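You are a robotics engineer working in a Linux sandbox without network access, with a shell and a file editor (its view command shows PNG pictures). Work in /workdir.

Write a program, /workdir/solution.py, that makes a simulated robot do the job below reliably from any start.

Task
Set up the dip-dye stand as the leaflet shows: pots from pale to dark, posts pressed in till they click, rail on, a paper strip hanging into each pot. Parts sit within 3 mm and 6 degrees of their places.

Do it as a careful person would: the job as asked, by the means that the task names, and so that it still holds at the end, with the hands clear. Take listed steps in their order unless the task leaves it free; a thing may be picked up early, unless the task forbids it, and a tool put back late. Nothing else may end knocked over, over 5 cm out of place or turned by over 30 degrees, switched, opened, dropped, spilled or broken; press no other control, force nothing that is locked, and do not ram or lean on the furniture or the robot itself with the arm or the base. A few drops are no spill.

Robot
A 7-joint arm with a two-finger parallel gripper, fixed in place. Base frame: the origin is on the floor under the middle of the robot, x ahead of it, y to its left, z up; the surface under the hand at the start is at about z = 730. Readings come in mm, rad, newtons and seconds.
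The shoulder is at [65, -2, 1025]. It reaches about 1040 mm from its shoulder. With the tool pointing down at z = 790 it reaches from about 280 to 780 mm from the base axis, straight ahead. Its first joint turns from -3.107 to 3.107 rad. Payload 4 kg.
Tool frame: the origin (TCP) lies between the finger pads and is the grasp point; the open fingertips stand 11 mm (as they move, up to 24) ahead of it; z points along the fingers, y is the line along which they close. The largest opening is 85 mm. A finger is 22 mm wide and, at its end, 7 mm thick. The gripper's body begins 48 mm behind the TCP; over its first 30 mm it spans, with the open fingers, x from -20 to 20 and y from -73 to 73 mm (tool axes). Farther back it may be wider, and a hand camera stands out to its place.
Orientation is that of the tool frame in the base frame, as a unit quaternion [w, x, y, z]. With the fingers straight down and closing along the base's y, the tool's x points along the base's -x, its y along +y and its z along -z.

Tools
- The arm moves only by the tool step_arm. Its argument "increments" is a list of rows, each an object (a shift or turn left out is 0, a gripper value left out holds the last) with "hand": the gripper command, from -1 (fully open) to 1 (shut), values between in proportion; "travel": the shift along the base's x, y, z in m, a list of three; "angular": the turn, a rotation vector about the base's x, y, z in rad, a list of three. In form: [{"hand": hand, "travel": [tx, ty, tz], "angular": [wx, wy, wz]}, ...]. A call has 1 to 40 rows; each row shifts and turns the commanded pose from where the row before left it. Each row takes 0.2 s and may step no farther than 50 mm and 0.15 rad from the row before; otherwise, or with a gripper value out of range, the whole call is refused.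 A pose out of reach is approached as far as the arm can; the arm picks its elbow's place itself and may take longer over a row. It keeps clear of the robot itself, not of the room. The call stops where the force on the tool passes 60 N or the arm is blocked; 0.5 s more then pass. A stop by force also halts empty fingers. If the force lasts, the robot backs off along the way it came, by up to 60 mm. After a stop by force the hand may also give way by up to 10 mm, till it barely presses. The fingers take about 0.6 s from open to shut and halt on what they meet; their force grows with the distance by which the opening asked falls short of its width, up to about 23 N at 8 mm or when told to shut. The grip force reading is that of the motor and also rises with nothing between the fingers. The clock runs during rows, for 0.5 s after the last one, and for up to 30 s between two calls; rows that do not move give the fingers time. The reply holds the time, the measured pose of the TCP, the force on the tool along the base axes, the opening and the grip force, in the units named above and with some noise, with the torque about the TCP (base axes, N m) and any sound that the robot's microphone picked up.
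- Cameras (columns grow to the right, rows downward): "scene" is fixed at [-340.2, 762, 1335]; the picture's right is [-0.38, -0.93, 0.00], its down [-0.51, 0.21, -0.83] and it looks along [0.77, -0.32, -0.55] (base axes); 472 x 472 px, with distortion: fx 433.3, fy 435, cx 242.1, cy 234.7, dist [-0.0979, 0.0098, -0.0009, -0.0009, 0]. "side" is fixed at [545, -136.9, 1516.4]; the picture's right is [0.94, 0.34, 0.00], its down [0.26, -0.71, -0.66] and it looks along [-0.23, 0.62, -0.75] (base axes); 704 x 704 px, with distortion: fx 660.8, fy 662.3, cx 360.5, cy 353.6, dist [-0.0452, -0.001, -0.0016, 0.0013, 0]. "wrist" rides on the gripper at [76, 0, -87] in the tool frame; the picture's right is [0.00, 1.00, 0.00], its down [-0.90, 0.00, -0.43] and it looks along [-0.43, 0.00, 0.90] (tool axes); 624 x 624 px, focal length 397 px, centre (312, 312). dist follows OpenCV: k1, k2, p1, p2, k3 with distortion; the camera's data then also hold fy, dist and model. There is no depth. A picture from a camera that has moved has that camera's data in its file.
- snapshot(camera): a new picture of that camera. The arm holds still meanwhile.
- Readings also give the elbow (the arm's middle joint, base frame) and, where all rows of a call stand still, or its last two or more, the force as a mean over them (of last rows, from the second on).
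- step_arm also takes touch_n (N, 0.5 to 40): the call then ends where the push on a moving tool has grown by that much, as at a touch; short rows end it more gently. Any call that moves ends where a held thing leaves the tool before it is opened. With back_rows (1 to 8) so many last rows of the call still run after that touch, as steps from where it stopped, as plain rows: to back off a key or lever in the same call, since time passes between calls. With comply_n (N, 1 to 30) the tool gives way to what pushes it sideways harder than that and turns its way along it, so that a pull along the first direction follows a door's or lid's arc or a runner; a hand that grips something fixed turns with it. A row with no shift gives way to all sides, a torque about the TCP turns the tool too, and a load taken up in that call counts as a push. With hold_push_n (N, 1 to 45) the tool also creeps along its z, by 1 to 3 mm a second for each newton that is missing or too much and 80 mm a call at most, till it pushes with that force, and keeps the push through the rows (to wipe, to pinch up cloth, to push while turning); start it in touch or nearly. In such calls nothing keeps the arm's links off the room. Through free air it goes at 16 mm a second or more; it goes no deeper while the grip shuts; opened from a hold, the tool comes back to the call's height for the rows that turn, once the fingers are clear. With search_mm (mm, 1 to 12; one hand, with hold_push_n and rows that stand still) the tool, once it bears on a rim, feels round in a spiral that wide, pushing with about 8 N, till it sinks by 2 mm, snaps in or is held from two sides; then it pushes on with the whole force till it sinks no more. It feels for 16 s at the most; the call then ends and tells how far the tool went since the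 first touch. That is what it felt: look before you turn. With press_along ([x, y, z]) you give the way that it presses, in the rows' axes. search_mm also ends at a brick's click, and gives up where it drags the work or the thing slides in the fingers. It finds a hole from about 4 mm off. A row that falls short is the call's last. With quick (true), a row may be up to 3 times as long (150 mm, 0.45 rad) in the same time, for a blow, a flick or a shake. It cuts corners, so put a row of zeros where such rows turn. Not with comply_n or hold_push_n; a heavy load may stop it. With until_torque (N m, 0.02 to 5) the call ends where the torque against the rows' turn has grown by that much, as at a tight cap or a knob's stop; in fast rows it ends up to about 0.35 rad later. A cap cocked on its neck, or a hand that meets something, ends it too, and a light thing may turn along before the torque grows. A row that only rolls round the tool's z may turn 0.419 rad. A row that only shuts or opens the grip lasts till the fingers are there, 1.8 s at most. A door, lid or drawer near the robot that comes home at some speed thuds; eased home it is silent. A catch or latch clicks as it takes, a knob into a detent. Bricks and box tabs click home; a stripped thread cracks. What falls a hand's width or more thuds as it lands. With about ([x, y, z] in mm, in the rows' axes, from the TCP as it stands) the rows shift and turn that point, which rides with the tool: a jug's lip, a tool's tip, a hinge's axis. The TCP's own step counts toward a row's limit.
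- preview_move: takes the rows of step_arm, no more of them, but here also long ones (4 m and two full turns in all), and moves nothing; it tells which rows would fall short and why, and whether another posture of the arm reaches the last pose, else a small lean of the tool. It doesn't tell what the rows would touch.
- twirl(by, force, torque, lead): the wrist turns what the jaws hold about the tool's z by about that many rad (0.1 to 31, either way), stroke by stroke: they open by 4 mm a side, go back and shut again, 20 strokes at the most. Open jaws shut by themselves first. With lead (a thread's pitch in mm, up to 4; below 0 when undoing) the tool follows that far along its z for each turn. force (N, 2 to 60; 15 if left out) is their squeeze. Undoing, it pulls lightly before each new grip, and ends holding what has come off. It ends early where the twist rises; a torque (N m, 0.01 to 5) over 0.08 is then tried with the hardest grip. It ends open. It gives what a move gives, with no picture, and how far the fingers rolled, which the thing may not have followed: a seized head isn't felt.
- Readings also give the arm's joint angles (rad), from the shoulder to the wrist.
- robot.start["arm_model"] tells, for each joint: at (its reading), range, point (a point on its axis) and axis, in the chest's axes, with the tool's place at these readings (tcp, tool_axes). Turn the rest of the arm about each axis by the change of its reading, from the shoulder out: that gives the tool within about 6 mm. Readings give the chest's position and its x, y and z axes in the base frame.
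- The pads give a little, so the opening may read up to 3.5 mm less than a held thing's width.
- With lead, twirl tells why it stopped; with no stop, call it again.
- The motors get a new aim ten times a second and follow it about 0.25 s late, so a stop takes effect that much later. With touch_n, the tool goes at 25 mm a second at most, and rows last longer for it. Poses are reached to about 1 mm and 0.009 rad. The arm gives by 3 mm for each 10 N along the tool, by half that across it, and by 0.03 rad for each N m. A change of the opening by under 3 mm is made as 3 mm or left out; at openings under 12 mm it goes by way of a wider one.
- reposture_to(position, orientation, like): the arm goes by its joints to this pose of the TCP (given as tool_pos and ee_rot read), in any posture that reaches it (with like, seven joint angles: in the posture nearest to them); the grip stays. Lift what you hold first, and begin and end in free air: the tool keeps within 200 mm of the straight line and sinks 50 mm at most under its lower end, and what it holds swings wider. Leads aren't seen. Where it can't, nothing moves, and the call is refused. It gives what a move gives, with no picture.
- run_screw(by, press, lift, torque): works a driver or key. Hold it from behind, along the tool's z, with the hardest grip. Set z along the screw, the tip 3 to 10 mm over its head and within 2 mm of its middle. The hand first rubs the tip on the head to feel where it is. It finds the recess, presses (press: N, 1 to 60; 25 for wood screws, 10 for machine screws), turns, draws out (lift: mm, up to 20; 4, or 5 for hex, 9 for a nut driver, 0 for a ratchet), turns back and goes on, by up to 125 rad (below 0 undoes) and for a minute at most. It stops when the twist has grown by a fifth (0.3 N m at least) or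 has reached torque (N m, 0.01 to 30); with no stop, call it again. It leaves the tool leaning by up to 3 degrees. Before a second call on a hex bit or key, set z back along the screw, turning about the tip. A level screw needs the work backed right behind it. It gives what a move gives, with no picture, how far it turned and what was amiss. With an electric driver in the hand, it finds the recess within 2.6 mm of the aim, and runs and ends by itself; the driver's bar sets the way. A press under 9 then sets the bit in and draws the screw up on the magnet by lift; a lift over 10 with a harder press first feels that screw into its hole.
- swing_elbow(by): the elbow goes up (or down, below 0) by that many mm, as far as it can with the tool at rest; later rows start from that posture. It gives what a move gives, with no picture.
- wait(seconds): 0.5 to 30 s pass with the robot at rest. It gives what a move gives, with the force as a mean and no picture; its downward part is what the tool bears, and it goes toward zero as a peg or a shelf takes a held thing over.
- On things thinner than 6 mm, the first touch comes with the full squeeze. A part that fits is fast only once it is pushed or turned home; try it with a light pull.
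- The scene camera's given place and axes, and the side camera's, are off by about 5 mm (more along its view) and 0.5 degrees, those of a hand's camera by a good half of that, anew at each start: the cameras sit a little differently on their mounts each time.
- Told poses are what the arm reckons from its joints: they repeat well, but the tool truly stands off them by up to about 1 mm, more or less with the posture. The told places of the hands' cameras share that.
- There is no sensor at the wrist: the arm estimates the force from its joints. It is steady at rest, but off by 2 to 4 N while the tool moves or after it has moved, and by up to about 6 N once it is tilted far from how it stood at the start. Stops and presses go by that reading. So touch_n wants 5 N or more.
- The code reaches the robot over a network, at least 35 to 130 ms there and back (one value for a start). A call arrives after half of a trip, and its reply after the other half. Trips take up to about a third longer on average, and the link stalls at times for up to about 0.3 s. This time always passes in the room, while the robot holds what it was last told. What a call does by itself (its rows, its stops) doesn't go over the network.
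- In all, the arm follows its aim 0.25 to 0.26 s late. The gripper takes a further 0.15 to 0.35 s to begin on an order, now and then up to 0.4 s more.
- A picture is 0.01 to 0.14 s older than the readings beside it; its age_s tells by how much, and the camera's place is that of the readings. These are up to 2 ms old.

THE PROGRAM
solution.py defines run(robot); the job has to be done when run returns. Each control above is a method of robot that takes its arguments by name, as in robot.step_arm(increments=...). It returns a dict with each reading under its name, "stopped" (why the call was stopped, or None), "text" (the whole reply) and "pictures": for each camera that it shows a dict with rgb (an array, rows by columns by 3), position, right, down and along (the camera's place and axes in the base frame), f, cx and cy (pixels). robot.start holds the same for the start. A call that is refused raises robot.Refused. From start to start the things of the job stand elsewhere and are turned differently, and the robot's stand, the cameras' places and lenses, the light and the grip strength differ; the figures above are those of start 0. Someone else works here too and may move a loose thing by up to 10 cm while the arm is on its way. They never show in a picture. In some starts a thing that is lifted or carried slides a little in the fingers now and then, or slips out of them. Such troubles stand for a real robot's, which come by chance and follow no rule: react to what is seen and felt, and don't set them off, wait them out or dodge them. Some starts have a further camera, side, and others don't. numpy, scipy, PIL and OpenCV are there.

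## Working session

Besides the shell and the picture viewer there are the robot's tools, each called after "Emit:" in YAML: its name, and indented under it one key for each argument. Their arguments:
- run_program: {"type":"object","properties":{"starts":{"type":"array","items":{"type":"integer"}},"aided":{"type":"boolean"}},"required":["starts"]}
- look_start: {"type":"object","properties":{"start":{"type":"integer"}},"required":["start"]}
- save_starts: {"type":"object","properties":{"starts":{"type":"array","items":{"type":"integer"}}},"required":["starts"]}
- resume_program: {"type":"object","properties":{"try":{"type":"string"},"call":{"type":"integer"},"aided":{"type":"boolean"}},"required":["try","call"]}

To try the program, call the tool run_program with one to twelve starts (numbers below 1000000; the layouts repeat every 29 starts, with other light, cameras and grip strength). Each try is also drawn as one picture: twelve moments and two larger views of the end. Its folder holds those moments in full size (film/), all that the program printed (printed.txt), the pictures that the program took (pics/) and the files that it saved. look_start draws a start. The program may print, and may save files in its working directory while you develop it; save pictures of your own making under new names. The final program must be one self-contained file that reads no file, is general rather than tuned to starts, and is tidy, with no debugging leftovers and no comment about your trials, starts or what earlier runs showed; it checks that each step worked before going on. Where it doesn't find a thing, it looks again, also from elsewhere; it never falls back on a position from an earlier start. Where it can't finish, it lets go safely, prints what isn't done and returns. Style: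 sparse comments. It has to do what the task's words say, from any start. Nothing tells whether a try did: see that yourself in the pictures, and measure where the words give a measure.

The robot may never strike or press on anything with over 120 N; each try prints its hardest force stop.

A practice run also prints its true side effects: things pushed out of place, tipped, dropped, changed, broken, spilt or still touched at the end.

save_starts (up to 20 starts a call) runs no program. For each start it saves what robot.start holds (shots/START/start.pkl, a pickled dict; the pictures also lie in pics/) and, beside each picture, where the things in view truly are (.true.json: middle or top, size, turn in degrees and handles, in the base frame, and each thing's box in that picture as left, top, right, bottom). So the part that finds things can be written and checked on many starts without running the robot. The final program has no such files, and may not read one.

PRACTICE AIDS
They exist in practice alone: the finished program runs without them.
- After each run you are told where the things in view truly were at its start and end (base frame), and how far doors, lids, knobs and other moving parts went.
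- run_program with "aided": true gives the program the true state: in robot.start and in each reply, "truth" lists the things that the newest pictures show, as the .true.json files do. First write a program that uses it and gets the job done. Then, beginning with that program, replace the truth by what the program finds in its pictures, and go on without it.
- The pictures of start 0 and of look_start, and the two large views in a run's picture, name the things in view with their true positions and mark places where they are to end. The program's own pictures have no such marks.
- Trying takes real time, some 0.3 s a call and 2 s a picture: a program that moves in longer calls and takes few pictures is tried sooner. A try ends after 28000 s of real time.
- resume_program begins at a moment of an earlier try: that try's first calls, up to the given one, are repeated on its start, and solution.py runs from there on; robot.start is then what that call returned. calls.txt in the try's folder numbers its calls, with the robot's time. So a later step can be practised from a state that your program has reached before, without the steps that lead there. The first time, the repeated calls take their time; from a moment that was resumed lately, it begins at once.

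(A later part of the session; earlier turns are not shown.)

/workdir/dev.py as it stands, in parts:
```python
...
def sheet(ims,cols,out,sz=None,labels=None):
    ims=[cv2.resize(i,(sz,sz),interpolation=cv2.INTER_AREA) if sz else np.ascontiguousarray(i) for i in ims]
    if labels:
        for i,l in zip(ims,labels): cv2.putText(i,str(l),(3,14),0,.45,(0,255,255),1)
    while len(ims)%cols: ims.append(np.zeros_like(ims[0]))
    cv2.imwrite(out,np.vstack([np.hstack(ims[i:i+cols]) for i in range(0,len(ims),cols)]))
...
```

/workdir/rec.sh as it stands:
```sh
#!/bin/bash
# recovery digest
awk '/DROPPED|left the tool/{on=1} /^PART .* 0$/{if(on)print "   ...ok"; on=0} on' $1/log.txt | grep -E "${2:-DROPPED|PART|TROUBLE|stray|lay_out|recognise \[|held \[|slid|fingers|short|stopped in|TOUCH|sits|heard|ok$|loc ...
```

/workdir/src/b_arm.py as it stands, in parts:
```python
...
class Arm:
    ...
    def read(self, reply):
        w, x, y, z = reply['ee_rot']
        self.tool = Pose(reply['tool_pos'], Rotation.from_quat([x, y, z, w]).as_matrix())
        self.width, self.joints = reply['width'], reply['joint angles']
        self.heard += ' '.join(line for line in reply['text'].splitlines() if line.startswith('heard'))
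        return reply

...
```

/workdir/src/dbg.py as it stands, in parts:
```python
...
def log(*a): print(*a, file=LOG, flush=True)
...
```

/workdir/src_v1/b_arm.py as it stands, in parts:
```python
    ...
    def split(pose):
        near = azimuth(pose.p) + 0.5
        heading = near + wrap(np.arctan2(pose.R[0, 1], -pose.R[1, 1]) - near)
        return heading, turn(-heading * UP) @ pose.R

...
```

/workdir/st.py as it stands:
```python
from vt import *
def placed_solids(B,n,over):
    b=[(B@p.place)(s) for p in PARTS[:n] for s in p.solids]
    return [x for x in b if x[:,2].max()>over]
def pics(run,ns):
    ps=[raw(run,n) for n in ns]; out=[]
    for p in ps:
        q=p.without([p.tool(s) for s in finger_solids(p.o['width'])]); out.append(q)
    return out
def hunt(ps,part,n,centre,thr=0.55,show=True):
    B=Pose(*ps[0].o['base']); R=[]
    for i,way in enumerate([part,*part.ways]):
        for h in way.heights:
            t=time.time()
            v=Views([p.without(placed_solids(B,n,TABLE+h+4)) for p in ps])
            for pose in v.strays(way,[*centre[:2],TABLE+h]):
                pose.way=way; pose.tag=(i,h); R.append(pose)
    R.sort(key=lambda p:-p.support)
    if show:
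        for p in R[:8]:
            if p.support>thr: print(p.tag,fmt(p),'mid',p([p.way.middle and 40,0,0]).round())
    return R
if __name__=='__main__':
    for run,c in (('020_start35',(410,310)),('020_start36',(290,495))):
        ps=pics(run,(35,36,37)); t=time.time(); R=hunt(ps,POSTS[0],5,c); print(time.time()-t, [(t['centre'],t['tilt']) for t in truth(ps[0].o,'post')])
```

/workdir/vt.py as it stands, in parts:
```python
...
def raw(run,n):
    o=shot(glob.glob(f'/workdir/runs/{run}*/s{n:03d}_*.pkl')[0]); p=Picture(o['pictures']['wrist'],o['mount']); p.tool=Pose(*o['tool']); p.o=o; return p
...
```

```bash
cd /workdir && for s in 65 74; do echo "=== $s"; ./rec.sh runs/024_start$s "" 200 | awk '!(/stray/ && seen[substr($0,1,22)]++)' | sed -n '/DROPPED strip/,$p' | head -48; done
```

```text
=== 65
DROPPED strip 1 1 18 [323. -77. 245.]
TROUBLE dropped
PART strip 1 1
 fingers 40.0 w 40.1 0.0 F [-1.0, -0.6, -0.6] [ 614.7 132.1 1000.9] 
 stray 125 0 [764.9 211.1 852.2] yaw 42.33 tilt 1.11 seen 0.67 sup 0.72 0.65 True TRUE paper [764.0, 213.0, 796.0] yaw -47.0 tilt 0
 stray 125 0 [735.9 185.5 848.5] yaw 42.29 tilt 2.17 seen 0.67 sup 0.72 0.66 True TRUE paper [734.0, 184.0, 796.0] yaw -47.0 tilt 0
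 stray 125 0 [672. 128.3 852.2] yaw 43.07 tilt 0.42 seen 0.74 sup 0.83 0.81 True TRUE paper [673.0, 127.0, 796.0] yaw -47.0 tilt 0
 stray 125 0 [702.6 156.7 852. ] yaw 42.83 tilt 1.03 seen 0.65 sup 0.89 0.86 True TRUE paper [703.0, 156.0, 796.0] yaw -47.0 tilt 0
 stray 125 0 [732.8 185.1 852. ] yaw 42.95 tilt 1.51 seen 0.67 sup 0.87 0.81 True TRUE paper [734.0, 184.0, 796.0] yaw -47.0 tilt 0
 stray 125 0 [763. 213.5 852. ] yaw 43.12 tilt 0.65 seen 0.67 sup 0.82 0.75 True TRUE paper [764.0, 213.0, 796.0] yaw -47.0 tilt 0
 recognise [672.3 126.7 846.8] yaw 42.99 tilt 0.01 seen 1.00 sup 0.92 [-0.3 1.3 -2.8] TRUE paper [673.0, 127.0, 796.0] yaw -47.0 tilt 0
 recognise [672.8 126.9 847.7] yaw 43.57 tilt 0.06 seen 1.00 sup 0.98 [0.4 0.2 0.9] TRUE paper [673.0, 127.0, 796.0] yaw -47.0 tilt 0
 fingers 21.5 w 26.9 24.2 F [1.9, -0.9, -0.6] [673.3 125.3 857.8] 
 held [342. 477.9 990.1] yaw 48.63 tilt 0.10 seen 1.00 sup 1.00 [ 0.27 -0.11 -0.41] [-0.12 0.04 0.01] TRUE paper [342.0, 478.0, 939.0] yaw -42.0 tilt 0
 short -3.7 miss 0.7
 fingers 40.0 w 40.1 0.1 F [-0.1, -0.6, -0.1] [339.9 478. 879.9] 
 sits [340.6 478.2 873.8] yaw 48.40 tilt 0.01 seen 1.00 sup 0.98 [0.17 1.15 0.04] [-0.04 0.01] TRUE paper [341.0, 479.0, 819.0] yaw -42.0 tilt 0
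 ...ok
=== 74
DROPPED strip 3 12 14 [ 0. -0. 243.]
TROUBLE dropped
PART strip 3 1
 fingers 40.0 w 40.0 0.2 F [-1.1, -0.4, 1.6] [331.2 406.5 999.2] 
 sits [329.9 404.9 873.4] yaw 57.28 tilt 0.00 seen 1.00 sup 0.37 [-2.55 -0.86 0.02] [-0.11 0. ] TRUE paper [284.0, 438.0, 819.0] yaw -32.0 tilt 0
 stray 25 2 [434.8 505.7 734.8] yaw -8.30 tilt 4.88 seen 0.67 sup 0.89 0.89 True TRUE paper [488.0, 494.0, 742.0] yaw 171.0 tilt 87
 stray 25 2 [435.3 506.9 730.4] yaw -9.27 tilt 1.45 seen 0.67 sup 0.92 0.91 True TRUE paper [488.0, 494.0, 742.0] yaw 171.0 tilt 87
 locate 0.94 [106.4 666.4 729.4] yaw 135.86 tilt 0.00 seen 1.00 sup 1.00
 lay_out [ 88.4 630.5 746.5] yaw 85.86 tilt 0.00 seen 0.00 sup 0.00 [10. 0. 0.17] costs 45.4077805350762 48.43253895018961 0.0
 recognise [432.8 505. 730.6] yaw -8.10 tilt 1.44 seen 1.00 sup 0.24 [-2.4 -1.8 0.2] TRUE paper [488.0, 494.0, 742.0] yaw 171.0 tilt 87
TROUBLE it is not where it was
PART strip 3 2
 sits [326.8 406.9 873.5] yaw 57.09 tilt 0.00 seen 1.00 sup 0.35 [-2.53 2.34 0. ] [-0.3 0. ] TRUE paper [284.0, 438.0, 819.0] yaw -32.0 tilt 0
 stray 25 2 [435.5 503.6 741.1] yaw -8.00 tilt 5.74 seen 0.67 sup 0.86 0.75 True TRUE paper [488.0, 494.0, 742.0] yaw 171.0 tilt 87
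 stray 25 2 [435. 503.4 741.7] yaw -7.83 tilt 6.17 seen 0.67 sup 0.86 0.75 True TRUE paper [488.0, 494.0, 742.0] yaw 171.0 tilt 87
 stray 125 0 [229.1 449. 857.4] yaw 58.05 tilt 0.42 seen 0.57 sup 0.76 0.52 True TRUE paper [237.0, 468.0, 819.0] yaw -32.0 tilt 0
 locate 0.94 [106.1 666.5 729.4] yaw 135.87 tilt 0.00 seen 1.00 sup 1.00
 lay_out [ 88.1 630.6 746.4] yaw 85.87 tilt 0.00 seen 0.00 sup 0.00 [10. 0. 0.17] costs 45.78919007468994 3.0977005503423243 0.0
 recognise [433.8 502.7 743.3] yaw -8.77 tilt 6.17 seen 1.00 sup 0.60 [-1.2 -0.7 1.7] TRUE paper [488.0, 494.0, 742.0] yaw 171.0 tilt 87
 recognise [431.8 502. 742.5] yaw -8.75 tilt 6.14 seen 1.00 sup 0.61 [-2. -0.8 -0.8] TRUE paper [488.0, 494.0, 742.0] yaw 171.0 tilt 87
 fingers 7 w 12.8 23.8 F [-0.7, -0.7, 1.3] [440.4 501.3 757.2] 
 send 18 {'touch_n': 6} None to [ 97.5 636.9 751.1] F [0.0, -1.7, 1.4] w 12.4 t 484.4 stopped in row 16: TOUCH
 fingers 24 w 23.6 0.0 F [-0.8, -0.8, 2.9] [ 98.5 637.5 763.6] 
 stray 25 2 [ 84.1 635.9 749.4] yaw 87.67 tilt 3.20 seen 1.00 sup 0.88 0.85 True TRUE paper [87.0, 689.0, 746.0] yaw -93.0 tilt 87
 stray 25 2 [ 89.5 762.4 742.6] yaw -92.55 tilt 2.83 seen 1.00 sup 0.63 0.6 True TRUE paper [87.0, 689.0, 746.0] yaw -93.0 tilt 87
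 stray 25 2 [ 88.6 742.5 743.1] yaw -92.65 tilt 3.30 seen 1.00 sup 0.58 0.54 True TRUE paper [87.0, 689.0, 746.0] yaw -93.0 tilt 87
 stray 25 2 [ 89.7 765.7 742.8] yaw -92.58 tilt 2.53 seen 1.00 sup 0.61 0.57 True TRUE paper [87.0, 689.0, 746.0] yaw -93.0 tilt 87
 locate 0.93 [109.2 666.2 729.2] yaw 136.76 tilt 0.01 seen 1.00 sup 1.00
 lay_out [ 91.8 630. 746.2] yaw 86.76 tilt 0.01 seen 0.00 sup 0.00 [10. 0. 0.] costs 46.38835827149478 0.0 0.0
 recognise [ 85.2 635. 747.9] yaw 88.21 tilt 3.45 seen 1.00 sup 0.76 [ 1. -0.8 -1.7] TRUE paper [87.0, 689.0, 746.0] yaw -93.0 tilt 87
 recognise [ 85. 635. 747.9] yaw 88.24 tilt 3.44 seen 1.00 sup 0.72 [-0.2 -0. -0. ] TRUE paper [87.0, 689.0, 746.0] yaw -93.0 tilt 87
 fingers 7 w 12.4 22.7 F [-0.9, 0.0, 0.0] [ 86.1 645.5 760.9] 
 send 18 {'touch_n': 6} None to [100.1 639.3 749.4] F [-0.5, 0.5, 1.4] w 12.4 t 536.1 stopped in row 15: TOUCH
 fingers 24 w 24.4 0.0 F [0.0, 0.7, 3.5] [101.4 639.1 762.1] 
 stray 25 2 [ 85.1 632.1 749.4] yaw 86.48 tilt 3.17 seen 1.00 sup 0.88 0.75 True TRUE paper [89.0, 686.0, 746.0] yaw -94.0 tilt 87
 stray 25 2 [ 85.2 632. 749.6] yaw 86.51 tilt 3.33 seen 1.00 sup 0.89 0.76 True TRUE paper [89.0, 686.0, 746.0] yaw -94.0 tilt 87
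 locate 0.93 [112.7 667.2 729.2] yaw 137.73 tilt 0.01 seen 1.00 sup 1.00
 lay_out [ 96. 630.7 746.2] yaw 87.73 tilt 0.01 seen 0.00 sup 0.00 [10. 0. 0.] costs 46.644567669452954 0.0 0.0
 recognise [ 85.9 632.3 748.3] yaw 86.83 tilt 3.31 seen 1.00 sup 0.70 [ 0.8 0.3 -1.3] TRUE paper [89.0, 686.0, 746.0] yaw -94.0 tilt 87
 recognise [ 85. 632.2 747.7] yaw 86.13 tilt 3.31 seen 1.00 sup 0.73 [-1. -0.2 -0.6] TRUE paper [89.0, 686.0, 746.0] yaw -94.0 tilt 87
 fingers 7 w 12.4 24.5 F [-0.5, 0.5, 0.7] [ 86.4 642.9 761.5] 
 send 18 {'touch_n': 6} None to [104.5 640.3 750. ] F [-0.3, -1.1, 1.2] w 12.4 t 596.7 stopped in row 15: TOUCH
 fingers 24 w 24.4 0.0 F [-0.6, 1.0, 3.4] [104.5 641.5 762.6] 
 stray 25 2 [ 89.2 632.2 749.7] yaw 86.32 tilt 3.21 seen 1.00 sup 0.76 0.63 True TRUE paper [94.0, 686.0, 746.0] yaw -94.0 tilt 87
 stray 25 2 [ 89.3 632.2 749.8] yaw 86.36 tilt 3.33 seen 1.00 sup 0.76 0.63 True TRUE paper [94.0, 686.0, 746.0] yaw -94.0 tilt 87
 locate 0.94 [117. 669.7 729.9] yaw 138.32 tilt 0.00 seen 1.00 sup 1.00
 lay_out [100.6 633. 746.9] yaw 88.32 tilt 0.00 seen 0.00 sup 0.00 [10. 0. 0.] costs 43.66644691704232 0.0 0.0
 recognise [ 90. 632.3 748. ] yaw 86.72 tilt 3.09 seen 1.00 sup 0.72 [ 0.8 0. -1.6] TRUE paper [94.0, 686.0, 746.0] yaw -94.0 tilt 87
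```

```bash
cd /workdir && for s in 68 71 73 70; do echo "=== $s"; ./rec.sh runs/024_start$s "" 200 | awk '!(/stray/ && seen[substr($0,1,22)]++)' | sed -n "/DROPPED $([ $s = 70 ] && echo the || echo strip)/,\$p" | head -24; done
```

```text
=== 68
DROPPED strip 5 4 12 [252. 10. 244.]
TROUBLE dropped
PART strip 5 1
 fingers 40.0 w 40.7 0.0 F [1.2, 0.7, -0.8] [ 429.3 330.8 1000.3] 
 stray 25 2 [362.1 350.4 744.3] yaw -18.07 tilt 13.32 seen 0.96 sup 0.55 0.52 True TRUE paper [413.0, 336.0, 757.0] yaw -140.0 tilt 103
 stray 25 2 [361.7 350.3 745.4] yaw -18.02 tilt 12.29 seen 0.96 sup 0.56 0.53 True TRUE paper [413.0, 336.0, 757.0] yaw -140.0 tilt 103
 stray 25 2 [361.6 350.3 746. ] yaw -17.97 tilt 11.75 seen 0.96 sup 0.56 0.53 True TRUE paper [413.0, 336.0, 757.0] yaw -140.0 tilt 103
 locate 0.73 [460.2 262.8 730.1] yaw -60.03 tilt 0.01 seen 1.00 sup 0.82
 stray 125 0 [370.2 376.3 878.9] yaw 55.88 tilt 0.45 seen 0.48 sup 0.60 0.51 True TRUE paper [413.0, 336.0, 757.0] yaw -140.0 tilt 103
=== 71
DROPPED strip 5 2 11 [290. 79. 243.]
TROUBLE dropped
PART strip 5 1
 fingers 40.0 w 40.3 0.0 F [1.0, 0.5, 2.8] [578.5 339.8 999.1] 
 stray 80 1 [553.6 249.4 838. ] yaw 39.84 tilt 5.12 seen 0.88 sup 0.83 0.83 True TRUE paper [595.0, 283.0, 834.0] yaw -50.0 tilt 86
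 stray 80 1 [562.9 257. 837. ] yaw 39.87 tilt 4.92 seen 0.93 sup 0.59 0.59 True TRUE paper [595.0, 283.0, 834.0] yaw -50.0 tilt 86
 stray 80 1 [648.2 328.1 829.3] yaw -140.18 tilt 2.97 seen 0.92 sup 0.57 0.57 True TRUE paper [595.0, 283.0, 834.0] yaw -50.0 tilt 86
 locate 0.95 [124.7 739.2 729.2] yaw 128.91 tilt 0.00 seen 1.00 sup 1.00
 lay_out [106.8 705. 739.2] yaw 83.91 tilt 0.00 seen 0.00 sup 0.00 [10. 0. 0.17] costs 45.249932785457986 87.65625660015883 0.0
TROUBLE the hand cannot get at it
PART strip 5 2
 stray 80 1 [553.5 248.7 838. ] yaw 40.01 tilt 4.20 seen 0.87 sup 0.86 0.76 True TRUE paper [595.0, 283.0, 834.0] yaw -50.0 tilt 86
 stray 80 1 [563.1 257.1 837.7] yaw 39.82 tilt 4.53 seen 0.93 sup 0.60 0.6 True TRUE paper [595.0, 283.0, 834.0] yaw -50.0 tilt 86
 stray 80 1 [650.7 329.8 828.4] yaw -140.40 tilt 4.51 seen 0.91 sup 0.58 0.57 True TRUE paper [595.0, 283.0, 834.0] yaw -50.0 tilt 86
 stray 80 1 [553.7 249.3 839. ] yaw 39.76 tilt 5.12 seen 0.87 sup 0.83 0.73 True TRUE paper [595.0, 283.0, 834.0] yaw -50.0 tilt 86
 stray 80 1 [647.3 327.5 830.4] yaw -139.97 tilt 2.84 seen 0.92 sup 0.56 0.55 True TRUE paper [595.0, 283.0, 834.0] yaw -50.0 tilt 86
 stray 135 1 [553.7 249.3 839. ] yaw 39.76 tilt 5.19 seen 0.87 sup 0.83 0.72 True TRUE paper [595.0, 283.0, 834.0] yaw -50.0 tilt 86
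 stray 125 0 [558.8 253.4 843. ] yaw 40.11 tilt 0.66 seen 0.67 sup 0.99 0.97 True TRUE paper [595.0, 283.0, 834.0] yaw -50.0 tilt 86
 locate 0.95 [124.9 739.4 729.6] yaw 128.98 tilt 0.00 seen 1.00 sup 1.00
 lay_out [107. 705.2 739.6] yaw 83.98 tilt 0.00 seen 0.00 sup 0.00 [10. 0. 0.17] costs 43.4826690003606 85.9900425451898 0.0
TROUBLE the hand cannot get at it
PART strip 5 3
 stray 125 0 [558.7 254.1 844.1] yaw 39.98 tilt 0.76 seen 0.67 sup 0.84 0.82 True TRUE paper [595.0, 283.0, 834.0] yaw -50.0 tilt 86
 recognise [560.1 253.7 846.2] yaw 39.64 tilt 0.02 seen 1.00 sup 0.87 [ 1.4 -0.4 2.1] TRUE paper [595.0, 283.0, 834.0] yaw -50.0 tilt 86
=== 73
DROPPED strip 1 4 18 [224. -89. 242.]
TROUBLE dropped
PART strip 1 1
 fingers 40.0 w 40.0 0.2 F [-1.8, -0.9, -1.0] [342.6 270.5 998.1] 
 stray 25 1 [423.9 350.3 738.2] yaw -160.73 tilt 4.31 seen 0.80 sup 0.86 0.83 True TRUE paper [373.0, 332.0, 734.0] yaw -71.0 tilt 86
 locate 0.93 [ 11.7 695.5 729.6] yaw 131.02 tilt 0.00 seen 1.00 sup 1.00
 lay_out [ -9.2 661.2 739.6] yaw 81.02 tilt 0.00 seen 0.00 sup 0.00 [10. 0. 0.17] costs 43.74853224545859 44.99497391405517 0.0
 recognise [423.9 349.5 738.8] yaw -160.74 tilt 4.32 seen 1.00 sup 0.56 [-0. -0.8 0.6] TRUE paper [373.0, 332.0, 734.0] yaw -71.0 tilt 86
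 send 12 {'touch_n': 8} None to [416.9 347. 759.7] F [-0.6, -0.1, 2.1] w 39.6 t 381.8 stopped in row 12: TOUCH
TROUBLE something is in the way
PART strip 1 2
 stray 25 1 [424. 350.5 739.2] yaw -160.57 tilt 4.51 seen 0.80 sup 0.86 0.73 True TRUE paper [373.0, 332.0, 734.0] yaw -71.0 tilt 86
 stray 125 0 [449.8 193.8 849.6] yaw 38.86 tilt 2.42 seen 0.48 sup 0.97 0.9 True TRUE paper [450.0, 193.0, 796.0] yaw -52.0 tilt 0
 stray 125 0 [482.8 219.2 846.3] yaw 38.98 tilt 0.89 seen 0.32 sup 1.00 0.86 True TRUE paper [483.0, 219.0, 796.0] yaw -52.0 tilt 0
 locate 0.93 [ 11.7 695.3 729.6] yaw 131.06 tilt 0.00 seen 1.00 sup 1.00
 lay_out [ -9.3 660.9 739.6] yaw 81.06 tilt 0.00 seen 0.00 sup 0.00 [10. 0. 0.17] costs 43.5785522474207 39.82450267407627 0.0
 recognise [423.6 349.5 739.3] yaw -160.74 tilt 4.79 seen 1.00 sup 0.61 [-0.3 -0.9 -0.3] TRUE paper [373.0, 332.0, 734.0] yaw -71.0 tilt 86
 send 12 {'touch_n': 8} None to [416.4 347. 760.1] F [-0.1, 1.4, 2.4] w 39.6 t 439.7 stopped in row 11: TOUCH
TROUBLE something is in the way
PART strip 1 3
 stray 25 1 [424.1 350.4 738.5] yaw -160.69 tilt 4.36 seen 0.79 sup 0.89 0.66 True TRUE paper [373.0, 332.0, 734.0] yaw -71.0 tilt 86
 stray 25 1 [304.3 308.5 728.7] yaw 19.23 tilt 4.09 seen 0.90 sup 0.56 0.52 True TRUE paper [373.0, 332.0, 734.0] yaw -71.0 tilt 86
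 stray 125 0 [449.9 193.4 848.6] yaw 37.19 tilt 2.95 seen 0.52 sup 1.00 0.94 True TRUE paper [450.0, 193.0, 796.0] yaw -52.0 tilt 0
 stray 125 0 [483. 218.8 846. ] yaw 38.68 tilt 0.77 seen 0.32 sup 1.00 0.86 True TRUE paper [483.0, 219.0, 796.0] yaw -52.0 tilt 0
=== 70
DROPPED the post at the dark end 3 9 [218. 44. 203.]
TROUBLE dropped
PART the post at the dark end 1
 fingers 34.0 w 34.3 0.1 F [-0.5, 0.2, 0.7] [571.5 288.3 959. ] 
 sits [501.3 302.1 842.3] yaw 37.51 tilt 0.09 seen 1.00 sup 0.26 [-2.57 -2.15 0.02] [-0. 0.09] TRUE rail [665.0, 394.0, 739.0] yaw -75.0 tilt 90
 stray 25 1 [703.9 404.1 737. ] yaw -164.51 tilt 1.49 seen 0.79 sup 0.77 0.7 True TRUE rail [665.0, 394.0, 739.0] yaw -75.0 tilt 90
 stray 25 1 [704. 404.1 737.1] yaw -164.51 tilt 1.26 seen 0.79 sup 0.76 0.7 True TRUE rail [665.0, 394.0, 739.0] yaw -75.0 tilt 90
 locate 0.92 [200.8 684.2 729.6] yaw 131.28 tilt 0.00 seen 1.00 sup 1.00
 lay_out [180.1 649.8 742.6] yaw 81.28 tilt 0.00 seen 0.00 sup 0.00 [74. 0. 0.] costs 45.35900116466655 20.410961365577688 54.17583270522766
TROUBLE the hand cannot get at it
PART the post at the dark end 2
 sits [500. 306.3 842.2] yaw 37.54 tilt 0.22 seen 1.00 sup 0.18 [-1.43 1.8 -0.01] [0. 0.22] TRUE rail [665.0, 394.0, 739.0] yaw -75.0 tilt 90
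 stray 25 1 [703.8 403.9 737.8] yaw -164.61 tilt 0.14 seen 0.79 sup 0.83 0.68 True TRUE rail [665.0, 394.0, 739.0] yaw -75.0 tilt 90
 locate 0.92 [200.9 684.3 729.6] yaw 131.32 tilt 0.00 seen 1.00 sup 1.00
 lay_out [180.2 649.9 742.6] yaw 81.32 tilt 0.00 seen 0.00 sup 0.00 [43. 0. 0.] costs 45.354079663725315 45.89231403731993 23.276515634174416
TROUBLE the hand cannot get at it
PART the post at the dark end 3
 sits [498.7 305.6 842.2] yaw 37.54 tilt 0.20 seen 1.00 sup 0.23 [-2.57 2.36 0.01] [0. 0.2] TRUE rail [665.0, 394.0, 739.0] yaw -75.0 tilt 90
 stray 25 1 [703.6 404.2 737.4] yaw -164.50 tilt 0.73 seen 0.79 sup 0.79 0.53 True TRUE rail [665.0, 394.0, 739.0] yaw -75.0 tilt 90
 locate 0.71 [628.3 225.2 730.1] yaw -49.25 tilt 0.02 seen 1.00 sup 0.85
 stray 25 1 [703.3 403.5 738. ] yaw -164.67 tilt 0.22 seen 1.00 sup 0.86 0.6 True TRUE rail [665.0, 394.0, 739.0] yaw -75.0 tilt 90
 locate 0.92 [200.8 684.1 729.6] yaw 131.33 tilt 0.00 seen 1.00 sup 1.00
 lay_out [180.1 649.7 742.6] yaw 81.33 tilt 0.00 seen 0.00 sup 0.00 [12. 0. -0.17] costs 45.037909697336545 16.89970322477613 49.320393326623616
TROUBLE the hand cannot get at it
```

```bash
cd /workdir && cat > pk.py <<'E'
# usage: pk.py run:pattern-line-offset ... ; prints pic numbers after the drop
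import sys,re
for run in sys.argv[1:]:
    L=open(f'runs/{run}/log.txt').read().split('\n'); out=[]
    for l in L:
        if 'DROPPED' in l: out.append('\nDROP')
        elif 'PIC' in l and out: out.append(l.split()[1]+l.split()[2][:1])
        elif l.startswith('PART') and out: out.append('|')
    print(run,' '.join(out)[:1100])
E
python pk.py 024_start65 024_start68 024_start71 024_start73 024_start70 024_start74 024_start67
```

```text
024_start65 
DROP | 36l 37l 38l 39r 40r 41d 42d 43i | 44r 45r 46d 47d 48i | 49l 50r 51r 52d 53d 54i | 55l 56r 57r 58r 
DROP | 59l 60l 61l 62r 63r 64d 65i | 66r 67r 68r 69d 70i | 71r 72r 73r 74d 75i | 76r 77r 78r 79d 80i | 81l 82l 83l 84l 85l 86l 87l 88l 89l 90l 91l 92l 93l 94l 95l 96l 97l 98l 99l 100l 101l 102l 103l 104l 105l 106l 107l 108l 109l 110r 111r 112l 113l 114l 115l 116r 117r 118l 119l 120l 121l 122r 123r 124l 125l 126l 127l 128r 129r | 130l 131l 132l 133l 134r 135r 136l 137l 138l 139l 140l 141l 142l 143l 144l 145l 146l 147l 148l 149l 150l 151l 152l 153l 154l 155l 156l 157l 158l 159l 160l 161l 162l 163l 164l 165l 166l
024_start68 
DROP | 40l 41l 42l 43r 44r 45d 46d 47i | 48l 49r 50r 51d 52d 53i | 54l 55r 56r 57d 58i | 59r 60r 61d 62i | 63r 64r 65d 66i | 67r 68r 69d 70i | 71r 72r 
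DROP | 73l 74l 75l 76l 77l 78l 79l 80l 81l 82l 83l 84l 85l 86l 87l 88l 89l 90l 91l 92l 93l 94l 95l 96l 97l 98l 99l 100l 101l 102l 103l
024_start71 
DROP | 41l 42l 43l 44l 45r 46r 47d 48d 49i | 50l 51r 52r 53d 54d 55i | 56l 57r 58r 59d 60i | 61r 62r 63d 64i | 65r 66r 67d 68i | 69r 70r 71d 72i | 73r 74r 
DROP | 75l 76l 77l 78l | 79l 80l 81l 82l | 83l 84l 85l 86r 87r 88d | 89l 90l 91l 92l | 93l 94l 95l 96l | 97l 98l 99l 100l 101l 102l 103l 104l 105l 106l 107l 108l 109l 110l 111l 112l 113l 114l 115l 116l 117l 118l 119l 120l 121l 122l 123l 124l 125l 126l 127l 128l
024_start73 
DROP | 40l 41l 42l 43l 44l 45r 46r 47l 48l 49l 50r 51r 52d 53d 54d 55i | 56l 57r 58r 59d 60d 61i | 62l 63r 64r 
DROP | 65l 66l 67l 68l 69r | 70l 71l 72l 73l 74r | 75l 76l 77l 78l 79r | 80l 81l 82l 83l 84r | 85l 86l 87l 88r 89r 90d 91i | 92r 93r 94d 95i | 96r 97r 98d 99i | 100r 101r 102d 103i | 104l 105l 106l 107l 108l 109l 110l 111l 112l 113l 114l 115r | 116l 117l 118l 119l 120l 121l 122l 123l 124l 125l 126l 127l 128l 129r 130r | 131l 132l 133l 134l 135l 136l 137l 138l 139l 140l 141l 142l 143l 144l 145l 146l 147l 148l 149l 150l 151l 152l 153l 154l 155l 156l 157l 158l
024_start70 
DROP | 40l 41l 42l 43l 44l | 45l 46l 47l 48l 49l | 50l 51l 52l 53l 54l 55l 56l 57l 58l 59l 60l 61l 62l 63l 64l 65l 66l 67l 68l 69l 70l 71l 72l 73l 74l 75l 76l | 77l 78l 79l 80l 81l 82l 83l 84l 85l 86l 87l 88l 89l 90l 91l 92l 93l 94l 95l 96l 97l 98l 99l 100l 101l 102l 103l 104l 105l 106l 107l 108l
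024_start74 
DROP | 43l 44l 45l 46l 47r 48r 49d 50d 51i | 52l 53r 54r 55r 56d 57d 58i | 59l 60r 61r 62d 63i | 64r 65r 66d 67i | 68r 69r 
DROP | 70l 71l 72l 73l 74l 75r | 76l 77l 78l 79l 80l 81r 82r 83l 84l 85l 86l 87r 88r 89l 90l 91l 92l 93r 94r 95l 96l 97l 98l 99r 100r | 101l 102l 103l 104l 105r 106r 107r 108l 109l 110l 111l 112r 113r 114l 115l 116l 117l 118r 119r 120d 121i | 122r 123r 124d 125i | 126l 127l 128l 129l 130l 131l 132l 133l 134r 135r 136r 137l 138l 139l 140l 141l 142l 143l 144l 145l 146l 147l 148l 149l 150l 151l 152l 153l 154l 155l 156l 157l 158l 159l 160l 161l 162l 163l 164l 165l 166l 167l
024_start67 
DROP | 41l 42l 43l 44l 45r 46r 47d 48d 49i | 50l 51r 52r 53d 54d 55i | 56l 57r 58r 59d 60i | 61r 62r 63d 64i | 65r 66r 
DROP | 67l 68l 69l 70l 71r 72r 73r 74l 75l 76l 77r 78r 79d 80d 81d 82d 83d 84d 85d 86d 87d | 88l 89l 90l 91r 92r 93d 94d 95d 96d 97d 98d 99d 100d 101d | 102l 103l 104l 105r 106r 107d 108d 109d 110d 111d 112i | 113r 114r 115d 116i | 117r 118r 119d 120i 121l
```

```bash
cd /workdir && cat > sh.py <<'E'
import sys
from vt import *
L=eval(sys.argv[1]); cols=int(sys.argv[2]) if len(sys.argv)>2 else 3; sz=int(sys.argv[3]) if len(sys.argv)>3 else 480
sheet([raw(r,n).o['pictures']['wrist']['rgb'][:,:,::-1] for r,n in L],cols,'pics/v1.png',sz,[f'{r[4:]} {n}' for r,n in L])
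E
python sh.py "[('024_start65',59),('024_start65',60),('024_start68',74),('024_start71',76),('024_start73',69),('024_start70',42),('024_start74',81),('024_start74',88),('024_start67',80)]"
```

```text
(no output)
```

View /workdir/pics/v1.png

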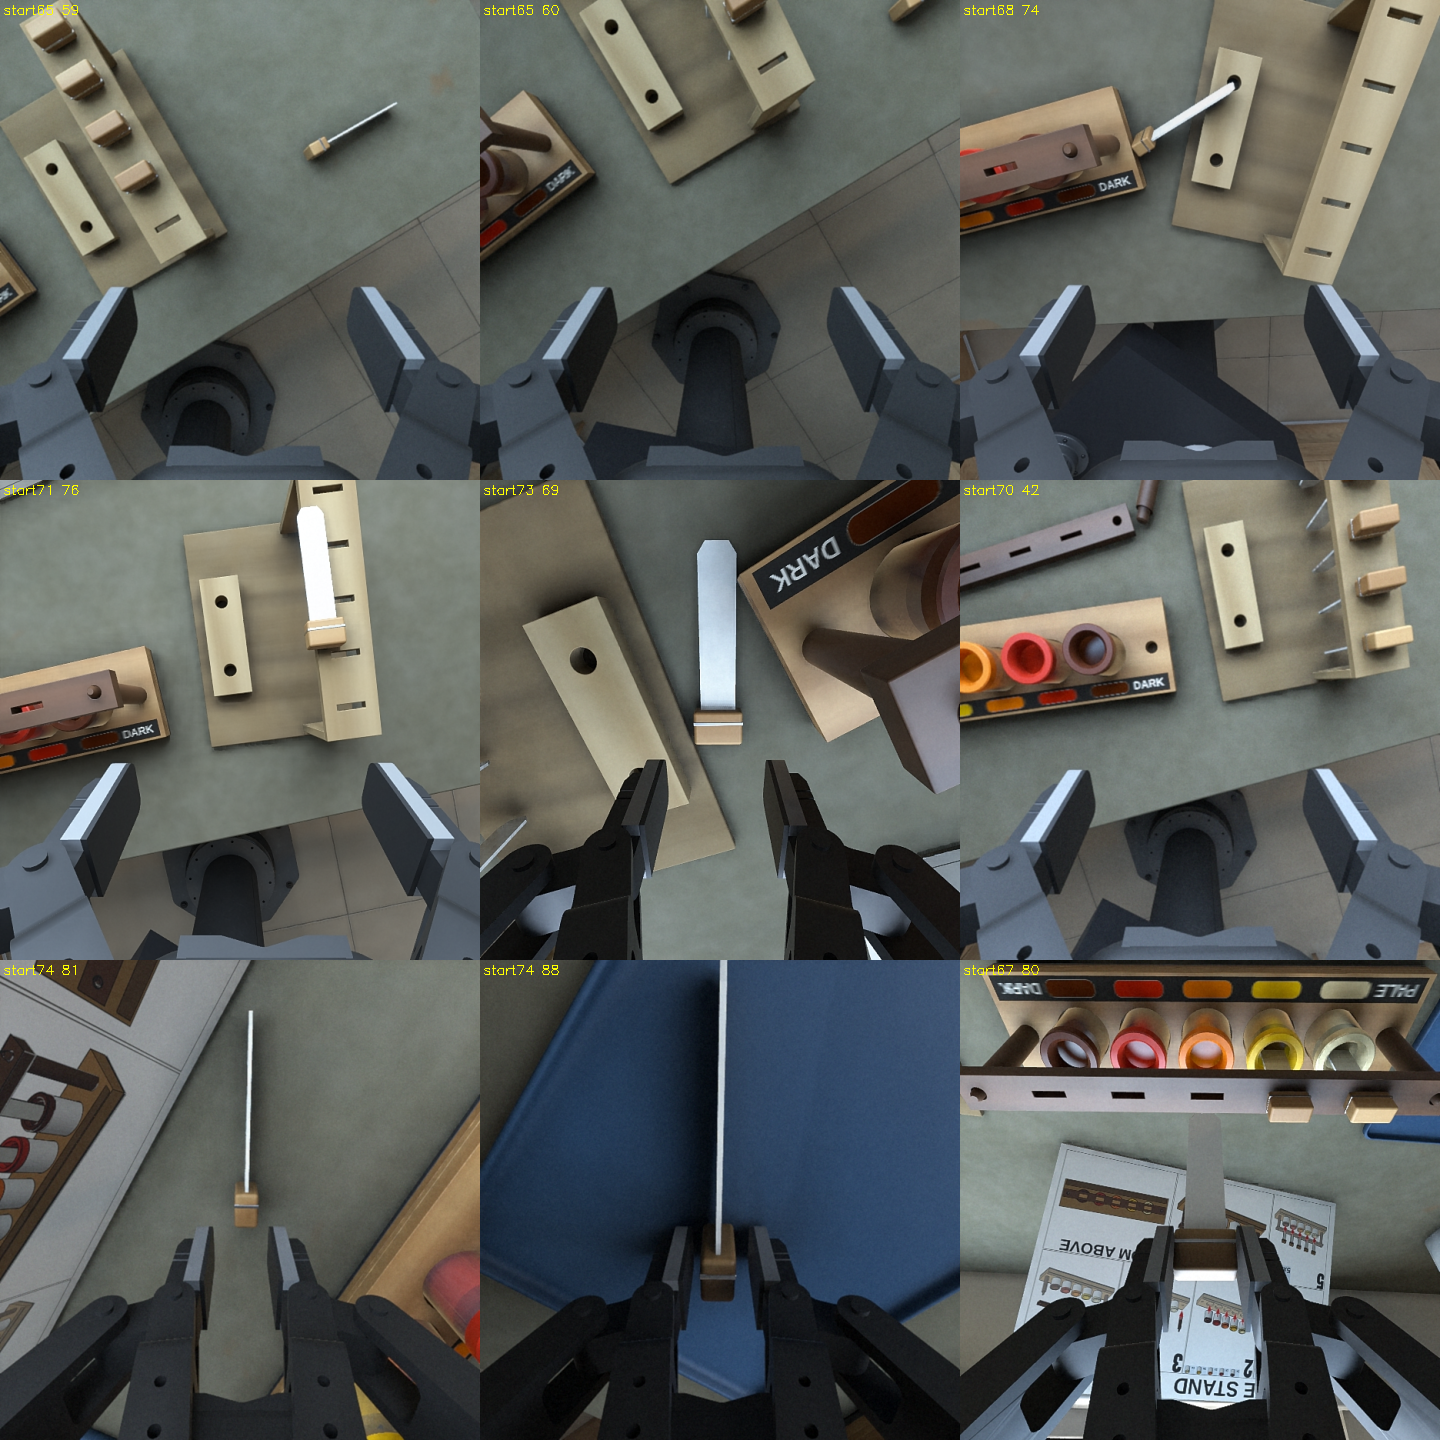

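```bash
cd /workdir && awk '/DROPPED strip/,/PART strip 4/' runs/024_start67/log.txt | grep -E "PIC|held|slid|short|miss|fingers|TOUCH|rail \[|recognise|TROUBLE" | sed 's/ q \[.*\] t / t /; s/np.float64//g; s/ \+/ /g' | cut -c1-210 | sed -n '14,100p'; grep TOUCH runs/024_start73/log.txt | grep "touch_n': 8" | cut -c1-200 | tail -6
```

```text
 send 18 {'touch_n': 6} None to [127.5 605.9 754. ] err [0.3 1.1 7.8] [ 0.52 -0.28 -0.1 ] F [-0.9, -0.1, 2.4] w 27.2 t 426.4 stopped in row 17: TOUCH
 fingers 39.5 w 39.1 0.0 F [-0.6, -1.0, 0.6] [127.6 606.8 761.3] 
 PIC 74 look_at
 PIC 75 look_at
 PIC 76 look_at
 PIC 77 recognise
 recognise [126.8 597.5 742.5] yaw 81.14 tilt 4.31 seen 1.00 sup 0.83 [ 0.1 -0.6 0.5] TRUE paper [136.0, 651.0, 738.0] yaw 171.0 tilt 86
 PIC 78 recognise
 recognise [126.7 598.3 740.5] yaw 80.95 tilt 4.36 seen 1.00 sup 0.75 [-0.1 0.8 -1.9] TRUE paper [136.0, 651.0, 738.0] yaw 171.0 tilt 86
 fingers 21.5 w 27.2 25.8 F [-1.8, 2.3, 2.0] [125.4 590.2 757. ] 
 PIC 79 deliver
 held [364.9 419.9 991.1] yaw -129.98 tilt 1.65 seen 1.00 sup 0.67 [ 1.21 -0.1 0.4 ] [-0.07 -1.36 0.01] TRUE paper [364.0, 419.0, 937.0] yaw -40.0 tilt 1
 slid [365.7 420.8 990.4] yaw -129.98 tilt 0.49 seen 1.00 sup 0.71 [ 0.08 -0.01 -0.31] [-0.28 0.66 0.01]
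 rail [364.6 419. 853.2] yaw -40.12 tilt 0.01 seen 0.70 sup 0.98 TRUE slotted [365.0, 420.0, 847.0] yaw -40.0 tilt 0
 miss 2.89 above 1.1
 send 29 {'touch_n': 7} None to [354.3 407.2 876.5] err [-0.3 -0.4 93.4] [0.01 0.27 0.25] F [-1.1, -1.5, 1.5] w 27.2 t 493.1 stopped in row 8: TOUCH
 short 86.8 miss 0.97
 PIC 80 deliver
 held [365.1 418.8 989.4] yaw -130.45 tilt 0.51 seen 1.00 sup 0.73 [ 0.56 -0.01 0.37] [-0.13 0.44 0.01] TRUE paper [364.0, 416.0, 936.0] yaw -40.0 tilt 2
 rail [364.4 419.5 853. ] yaw -40.11 tilt 0.01 seen 0.70 sup 0.99 TRUE slotted [365.0, 420.0, 847.0] yaw -40.0 tilt 0
 miss 1.65 above 0.3
 send 29 {'touch_n': 7} None to [354.6 407.7 876.7] err [-0. 0.5 93.4] [ 0.02 -0.16 -0.13] F [-0.7, -1.1, 0.5] w 27.2 t 498.4 stopped in row 7: TOUCH
 short 87.5 miss 0.64
 PIC 81 deliver
 held [365.1 418.8 989.1] yaw -130.08 tilt 0.46 seen 1.00 sup 0.63 [0.4 0.11 0.18] [0.21 0.57 0.01] TRUE paper [364.0, 416.0, 935.0] yaw -40.0 tilt 3
 slid [365.1 418.8 989.1] yaw -130.08 tilt 0.46 seen 1.00 sup 0.63 [0.4 0.11 0.18] [0.21 0.58 0.01]
 rail [364.8 419.5 853.2] yaw -40.12 tilt 0.01 seen 0.70 sup 0.97 TRUE slotted [365.0, 420.0, 847.0] yaw -40.0 tilt 0
 miss 1.33 above -0.2
 send 29 {'touch_n': 7} None to [355.3 408.2 877.7] err [ 0.2 -0.1 92.4] [0. 0.29 0.1 ] F [-1.7, 0.4, 3.0] w 27.2 t 504.9 stopped in row 7: TOUCH
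 short 87.3 miss 0.14
 PIC 82 deliver
 held [364.8 419.5 989.3] yaw -130.17 tilt 0.72 seen 1.00 sup 0.62 [ 0.15 -0.05 -0.04] [0.02 0.59 0.01] TRUE paper [364.0, 417.0, 936.0] yaw -40.0 tilt 3
 slid [364.8 419.6 989.3] yaw -130.17 tilt 0.71 seen 1.00 sup 0.62 [ 0.13 -0.04 -0.05] [0.02 0.58 0.01]
 rail [364.5 419.5 853. ] yaw -40.12 tilt 0.01 seen 0.70 sup 0.96 TRUE slotted [365.0, 420.0, 847.0] yaw -40.0 tilt 0
 miss 1.6 above 0.2
 send 29 {'touch_n': 7} None to [354.6 408.6 876.8] err [-0. 0.2 93.4] [-0.12 -0.29 0.07] F [-0.5, 0.3, 1.7] w 27.2 t 513.2 stopped in row 7: TOUCH
 short 87.4 miss 0.55
 PIC 83 deliver
 held [364.8 419.3 988.8] yaw -130.11 tilt 0.56 seen 1.00 sup 0.65 [0.29 0.14 0.01] [0.15 0.39 0.01] TRUE paper [363.0, 417.0, 935.0] yaw -40.0 tilt 4
 slid [364.8 419.3 988.8] yaw -130.11 tilt 0.55 seen 1.00 sup 0.65 [0.29 0.14 0.01] [0.15 0.39 0.01]
 rail [364.6 419.4 853. ] yaw -40.11 tilt 0.01 seen 0.71 sup 0.95 TRUE slotted [365.0, 420.0, 847.0] yaw -40.0 tilt 0
 miss 1.26 above -0.3
 send 29 {'touch_n': 7} None to [355.3 409. 877.2] err [ 0.9 -0. 93.1] [ 0. 0.24 -0.14] F [-1.9, 0.1, 1.8] w 27.2 t 519.9 stopped in row 7: TOUCH
 short 87.4 miss 0.44
 PIC 84 deliver
 held [363.7 420.1 988.8] yaw -130.17 tilt 0.19 seen 1.00 sup 0.67 [-0.17 -0.16 0.29] [-0.01 0.08 0.01] TRUE paper [362.0, 417.0, 935.0] yaw -40.0 tilt 4
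 slid [363.7 420.1 988.8] yaw -130.17 tilt 0.19 seen 1.00 sup 0.67 [-0.17 -0.16 0.29] [-0.01 0.08 0.01]
 rail [364.7 419.7 853.1] yaw -40.12 tilt 0.01 seen 0.71 sup 0.96 TRUE slotted [365.0, 420.0, 847.0] yaw -40.0 tilt 0
 miss 1.33 above -0.3
 send 28 {'touch_n': 7} None to [356.1 408.8 876.9] err [-0.8 0. 93.4] [ 0.08 -0.18 -0.2 ] F [-1.5, -0.5, 2.8] w 27.2 t 528.4 stopped in row 4: TOUCH
 short 87.6 miss 0.5
 PIC 85 deliver
 held [364.2 420.1 988.8] yaw -130.18 tilt 0.08 seen 1.00 sup 0.65 [ 0.37 -0.06 -0.08] [0.01 0.04 0.01] TRUE paper [362.0, 417.0, 935.0] yaw -40.0 tilt 4
 slid [364.2 420.1 988.8] yaw -130.18 tilt 0.08 seen 1.00 sup 0.65 [ 0.37 -0.06 -0.08] [0.01 0.04 0.01]
 rail [364.4 419.4 853. ] yaw -40.12 tilt 0.01 seen 0.71 sup 0.96 TRUE slotted [365.0, 420.0, 847.0] yaw -40.0 tilt 0
 miss 0.81 above -0.2
 send 29 {'touch_n': 7} None to [355.6 408.9 876.8] err [ 0.1 0.2 93.4] [-0.03 -0.08 -0.13] F [-1.7, 0.2, 1.7] w 27.2 t 535.2 stopped in row 7: TOUCH
 short 87.5 miss 0.33
 PIC 86 deliver
 held [364.8 419.3 988.6] yaw -130.27 tilt 0.13 seen 1.00 sup 0.65 [ 0.07 -0.11 0.17] [-0.04 0. 0.01] TRUE paper [363.0, 416.0, 935.0] yaw -40.0 tilt 4
 slid [364.8 419.3 988.5] yaw -130.27 tilt 0.16 seen 1.00 sup 0.67 [ 0.07 -0.11 0.16] [-0.03 0.09 0.01]
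 rail [364.4 419.5 853.2] yaw -40.13 tilt 0.01 seen 0.71 sup 0.96 TRUE slotted [365.0, 420.0, 847.0] yaw -40.0 tilt 0
 miss 0.71 above -0.7
 send 28 {'touch_n': 7} None to [355.9 409.2 877.4] err [ 0.3 -0.2 92.9] [0.29 0.34 0.16] F [-1.9, 1.3, 2.5] w 27.2 t 543.9 stopped in row 5: TOUCH
 short 87.5 miss 0.77
 PIC 87 deliver
 held [364.5 419.2 988.3] yaw -130.16 tilt 0.51 seen 1.00 sup 0.63 [ 0.14 0.12 -0.42] [0.07 0.05 0.01] TRUE paper [363.0, 416.0, 935.0] yaw -40.0 tilt 5
 slid [364.4 419.2 988.3] yaw -130.16 tilt 0.51 seen 1.00 sup 0.63 [ 0.16 0.12 -0.41] [0.07 0.04 0.01]
 rail [364.6 419.4 852.9] yaw -40.12 tilt 0.01 seen 0.71 sup 0.96 TRUE slotted [365.0, 420.0, 847.0] yaw -40.0 tilt 0
 miss 1.03 above -0.6
 send 28 {'touch_n': 7} None to [356.6 408.8 877.1] err [-0.3 -0. 93.2] [0.3 0.39 0.05] F [-1.5, 0.0, 1.2] w 27.2 t 553.0 stopped in row 6: TOUCH
 short 87.4 miss 0.45
TROUBLE it would not go into its place
 send 30 {'touch_n': 8} None to [125.3 589.4 749.7] err [-0. 0.6 5.9] [0.32 0.06 0.2 ] F [-2.7, 2.4, 2.0] w 27.2 t 572.3 stopped in row 30: TOUCH
 fingers 40.0 w 40.5 0.0 F [-2.9, 1.5, 1.7] [124.8 589.1 755.3] 
 PIC 88 look_at
 PIC 89 look_at
 PIC 90 look_at
 PIC 91 recognise
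 recognise [127. 597.6 742.1] yaw 81.41 tilt 4.23 seen 1.00 sup 0.84 [ 0.8 -0.5 0.6] TRUE paper [135.0, 651.0, 738.0] yaw 171.0 tilt 86
 PIC 92 recognise
 recognise [126.5 597.6 741.6] yaw 81.13 tilt 4.12 seen 1.00 sup 0.83 [-0.5 0. -0.5] TRUE paper [135.0, 651.0, 738.0] yaw 171.0 tilt 86
 fingers 21.5 w 27.2 25.7 F [-3.8, 0.7, 0.0] [125.3 588.5 758.2] 
 PIC 93 deliver
 held [366. 418.5 987.1] yaw -129.89 tilt 3.06 seen 1.00 sup 0.70 [-0.22 -0.12 -2.76] [0.02 2.77 0. ] TRUE paper [369.0, 421.0, 933.0] yaw -40.0 tilt 3
 slid [366.2 418.8 987.6] yaw -129.87 tilt 2.53 seen 1.00 sup 0.75 [-0.6 -0.19 -2.3 ] [-0.23 -2.77 0. ]
 rail [364.3 419.4 853.1] yaw -40.11 tilt 0.01 seen 0.67 sup 0.99 TRUE slotted [365.0, 420.0, 847.0] yaw -40.0 tilt 0
  send 12 {'touch_n': 8} None to [416.9 347.  759.7] err [ 0.8  0.1 11.6] [-0.28  0.32 -0.46] F [-0.6, -0.1, 2.1] w 39.6 q [ 0.4  0.9 -0.6  1.5  0.5  0.9  2.3] t 381.8 stopped in row 12: TOUCH
  send 12 {'touch_n': 8} None to [416.4 347.  760.1] err [-0.1 -0.5 10.9] [-0.14 -0.    0.46] F [-0.1, 1.4, 2.4] w 39.6 q [ 0.3  1.  -0.8  1.5  0.8  1.   2.1] t 439.7 stopped in row 11: TOUCH
  send 12 {'touch_n': 8} None to [416.9 347.2 759.7] err [-1.6  1.4 11.3] [ 0.12  0.02 -0.12] F [-1.6, 2.3, 1.2] w 39.6 q [ 0.4  0.9 -0.5  1.5  0.5  0.9  2.4] t 494.6 stopped in row 11: TOUCH
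  send 12 {'touch_n': 8} None to [416.7 346.9 760.3] err [-0.1 -0.9 10.7] [-0.01 -0.1   0.04] F [-1.9, 0.3, 2.2] w 39.6 q [ 0.3  1.  -0.8  1.5  0.7  1.   2.2] t 551.0 stopped in row 11: TOUCH
  send 12 {'touch_n': 8} None to [304.4 307.9 748.9] err [-0.  -0.3  6.2] [-0.23 -0.1   0.01] F [-2.9, 0.4, 2.3] w 40.0 q [ 1.6  0.8  0.7  2.4  0.8 -0.3 -1.6] t 843.0 stopped in row 12: TOUCH
```

```bash
cd /workdir && cat v4.py; python v4.py "[('024_start67',79),('024_start67',80),('024_start67',93),('024_start67',107),('024_start67',111),('022_start60',108)]"
```

```text
from st import *
ims=[]
items=eval(sys.argv[1])
for run,n in items:
    p=raw(run,n); B,H=state(p)
    f=p.fit(held_strip_edges,H,np.r_[3, 0.5, 1.5, np.radians([0.5, 2, 0.3])])
    print(run,n,fmt(f))
    c=f([0,0,-45])
    a=draw(p,[(held_strip_edges,f)],(c,250),3)[:,150:600]; b=crop(p,c,250,3)[:,150:600]
    ims.append(np.vstack([a,b]))
cv2.imwrite('pics/v1.png',np.hstack(ims))
024_start67 79 [364.6 419.8 991.2] yaw -129.97 tilt 1.59 seen 1.00 sup 0.63
024_start67 80 [365.  418.7 989.4] yaw -130.45 tilt 0.58 seen 1.00 sup 0.73
024_start67 93 [365.8 418.3 987.3] yaw -129.89 tilt 3.15 seen 1.00 sup 0.70
024_start67 107 [364.4 418.5 989.6] yaw -129.55 tilt 1.21 seen 1.00 sup 0.71
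024_start67 111 [363.9 418.6 989.4] yaw -129.66 tilt 0.57 seen 1.00 sup 0.75
022_start60 108 [172.  592.7 989.3] yaw -139.28 tilt 1.55 seen 1.00 sup 0.78
```

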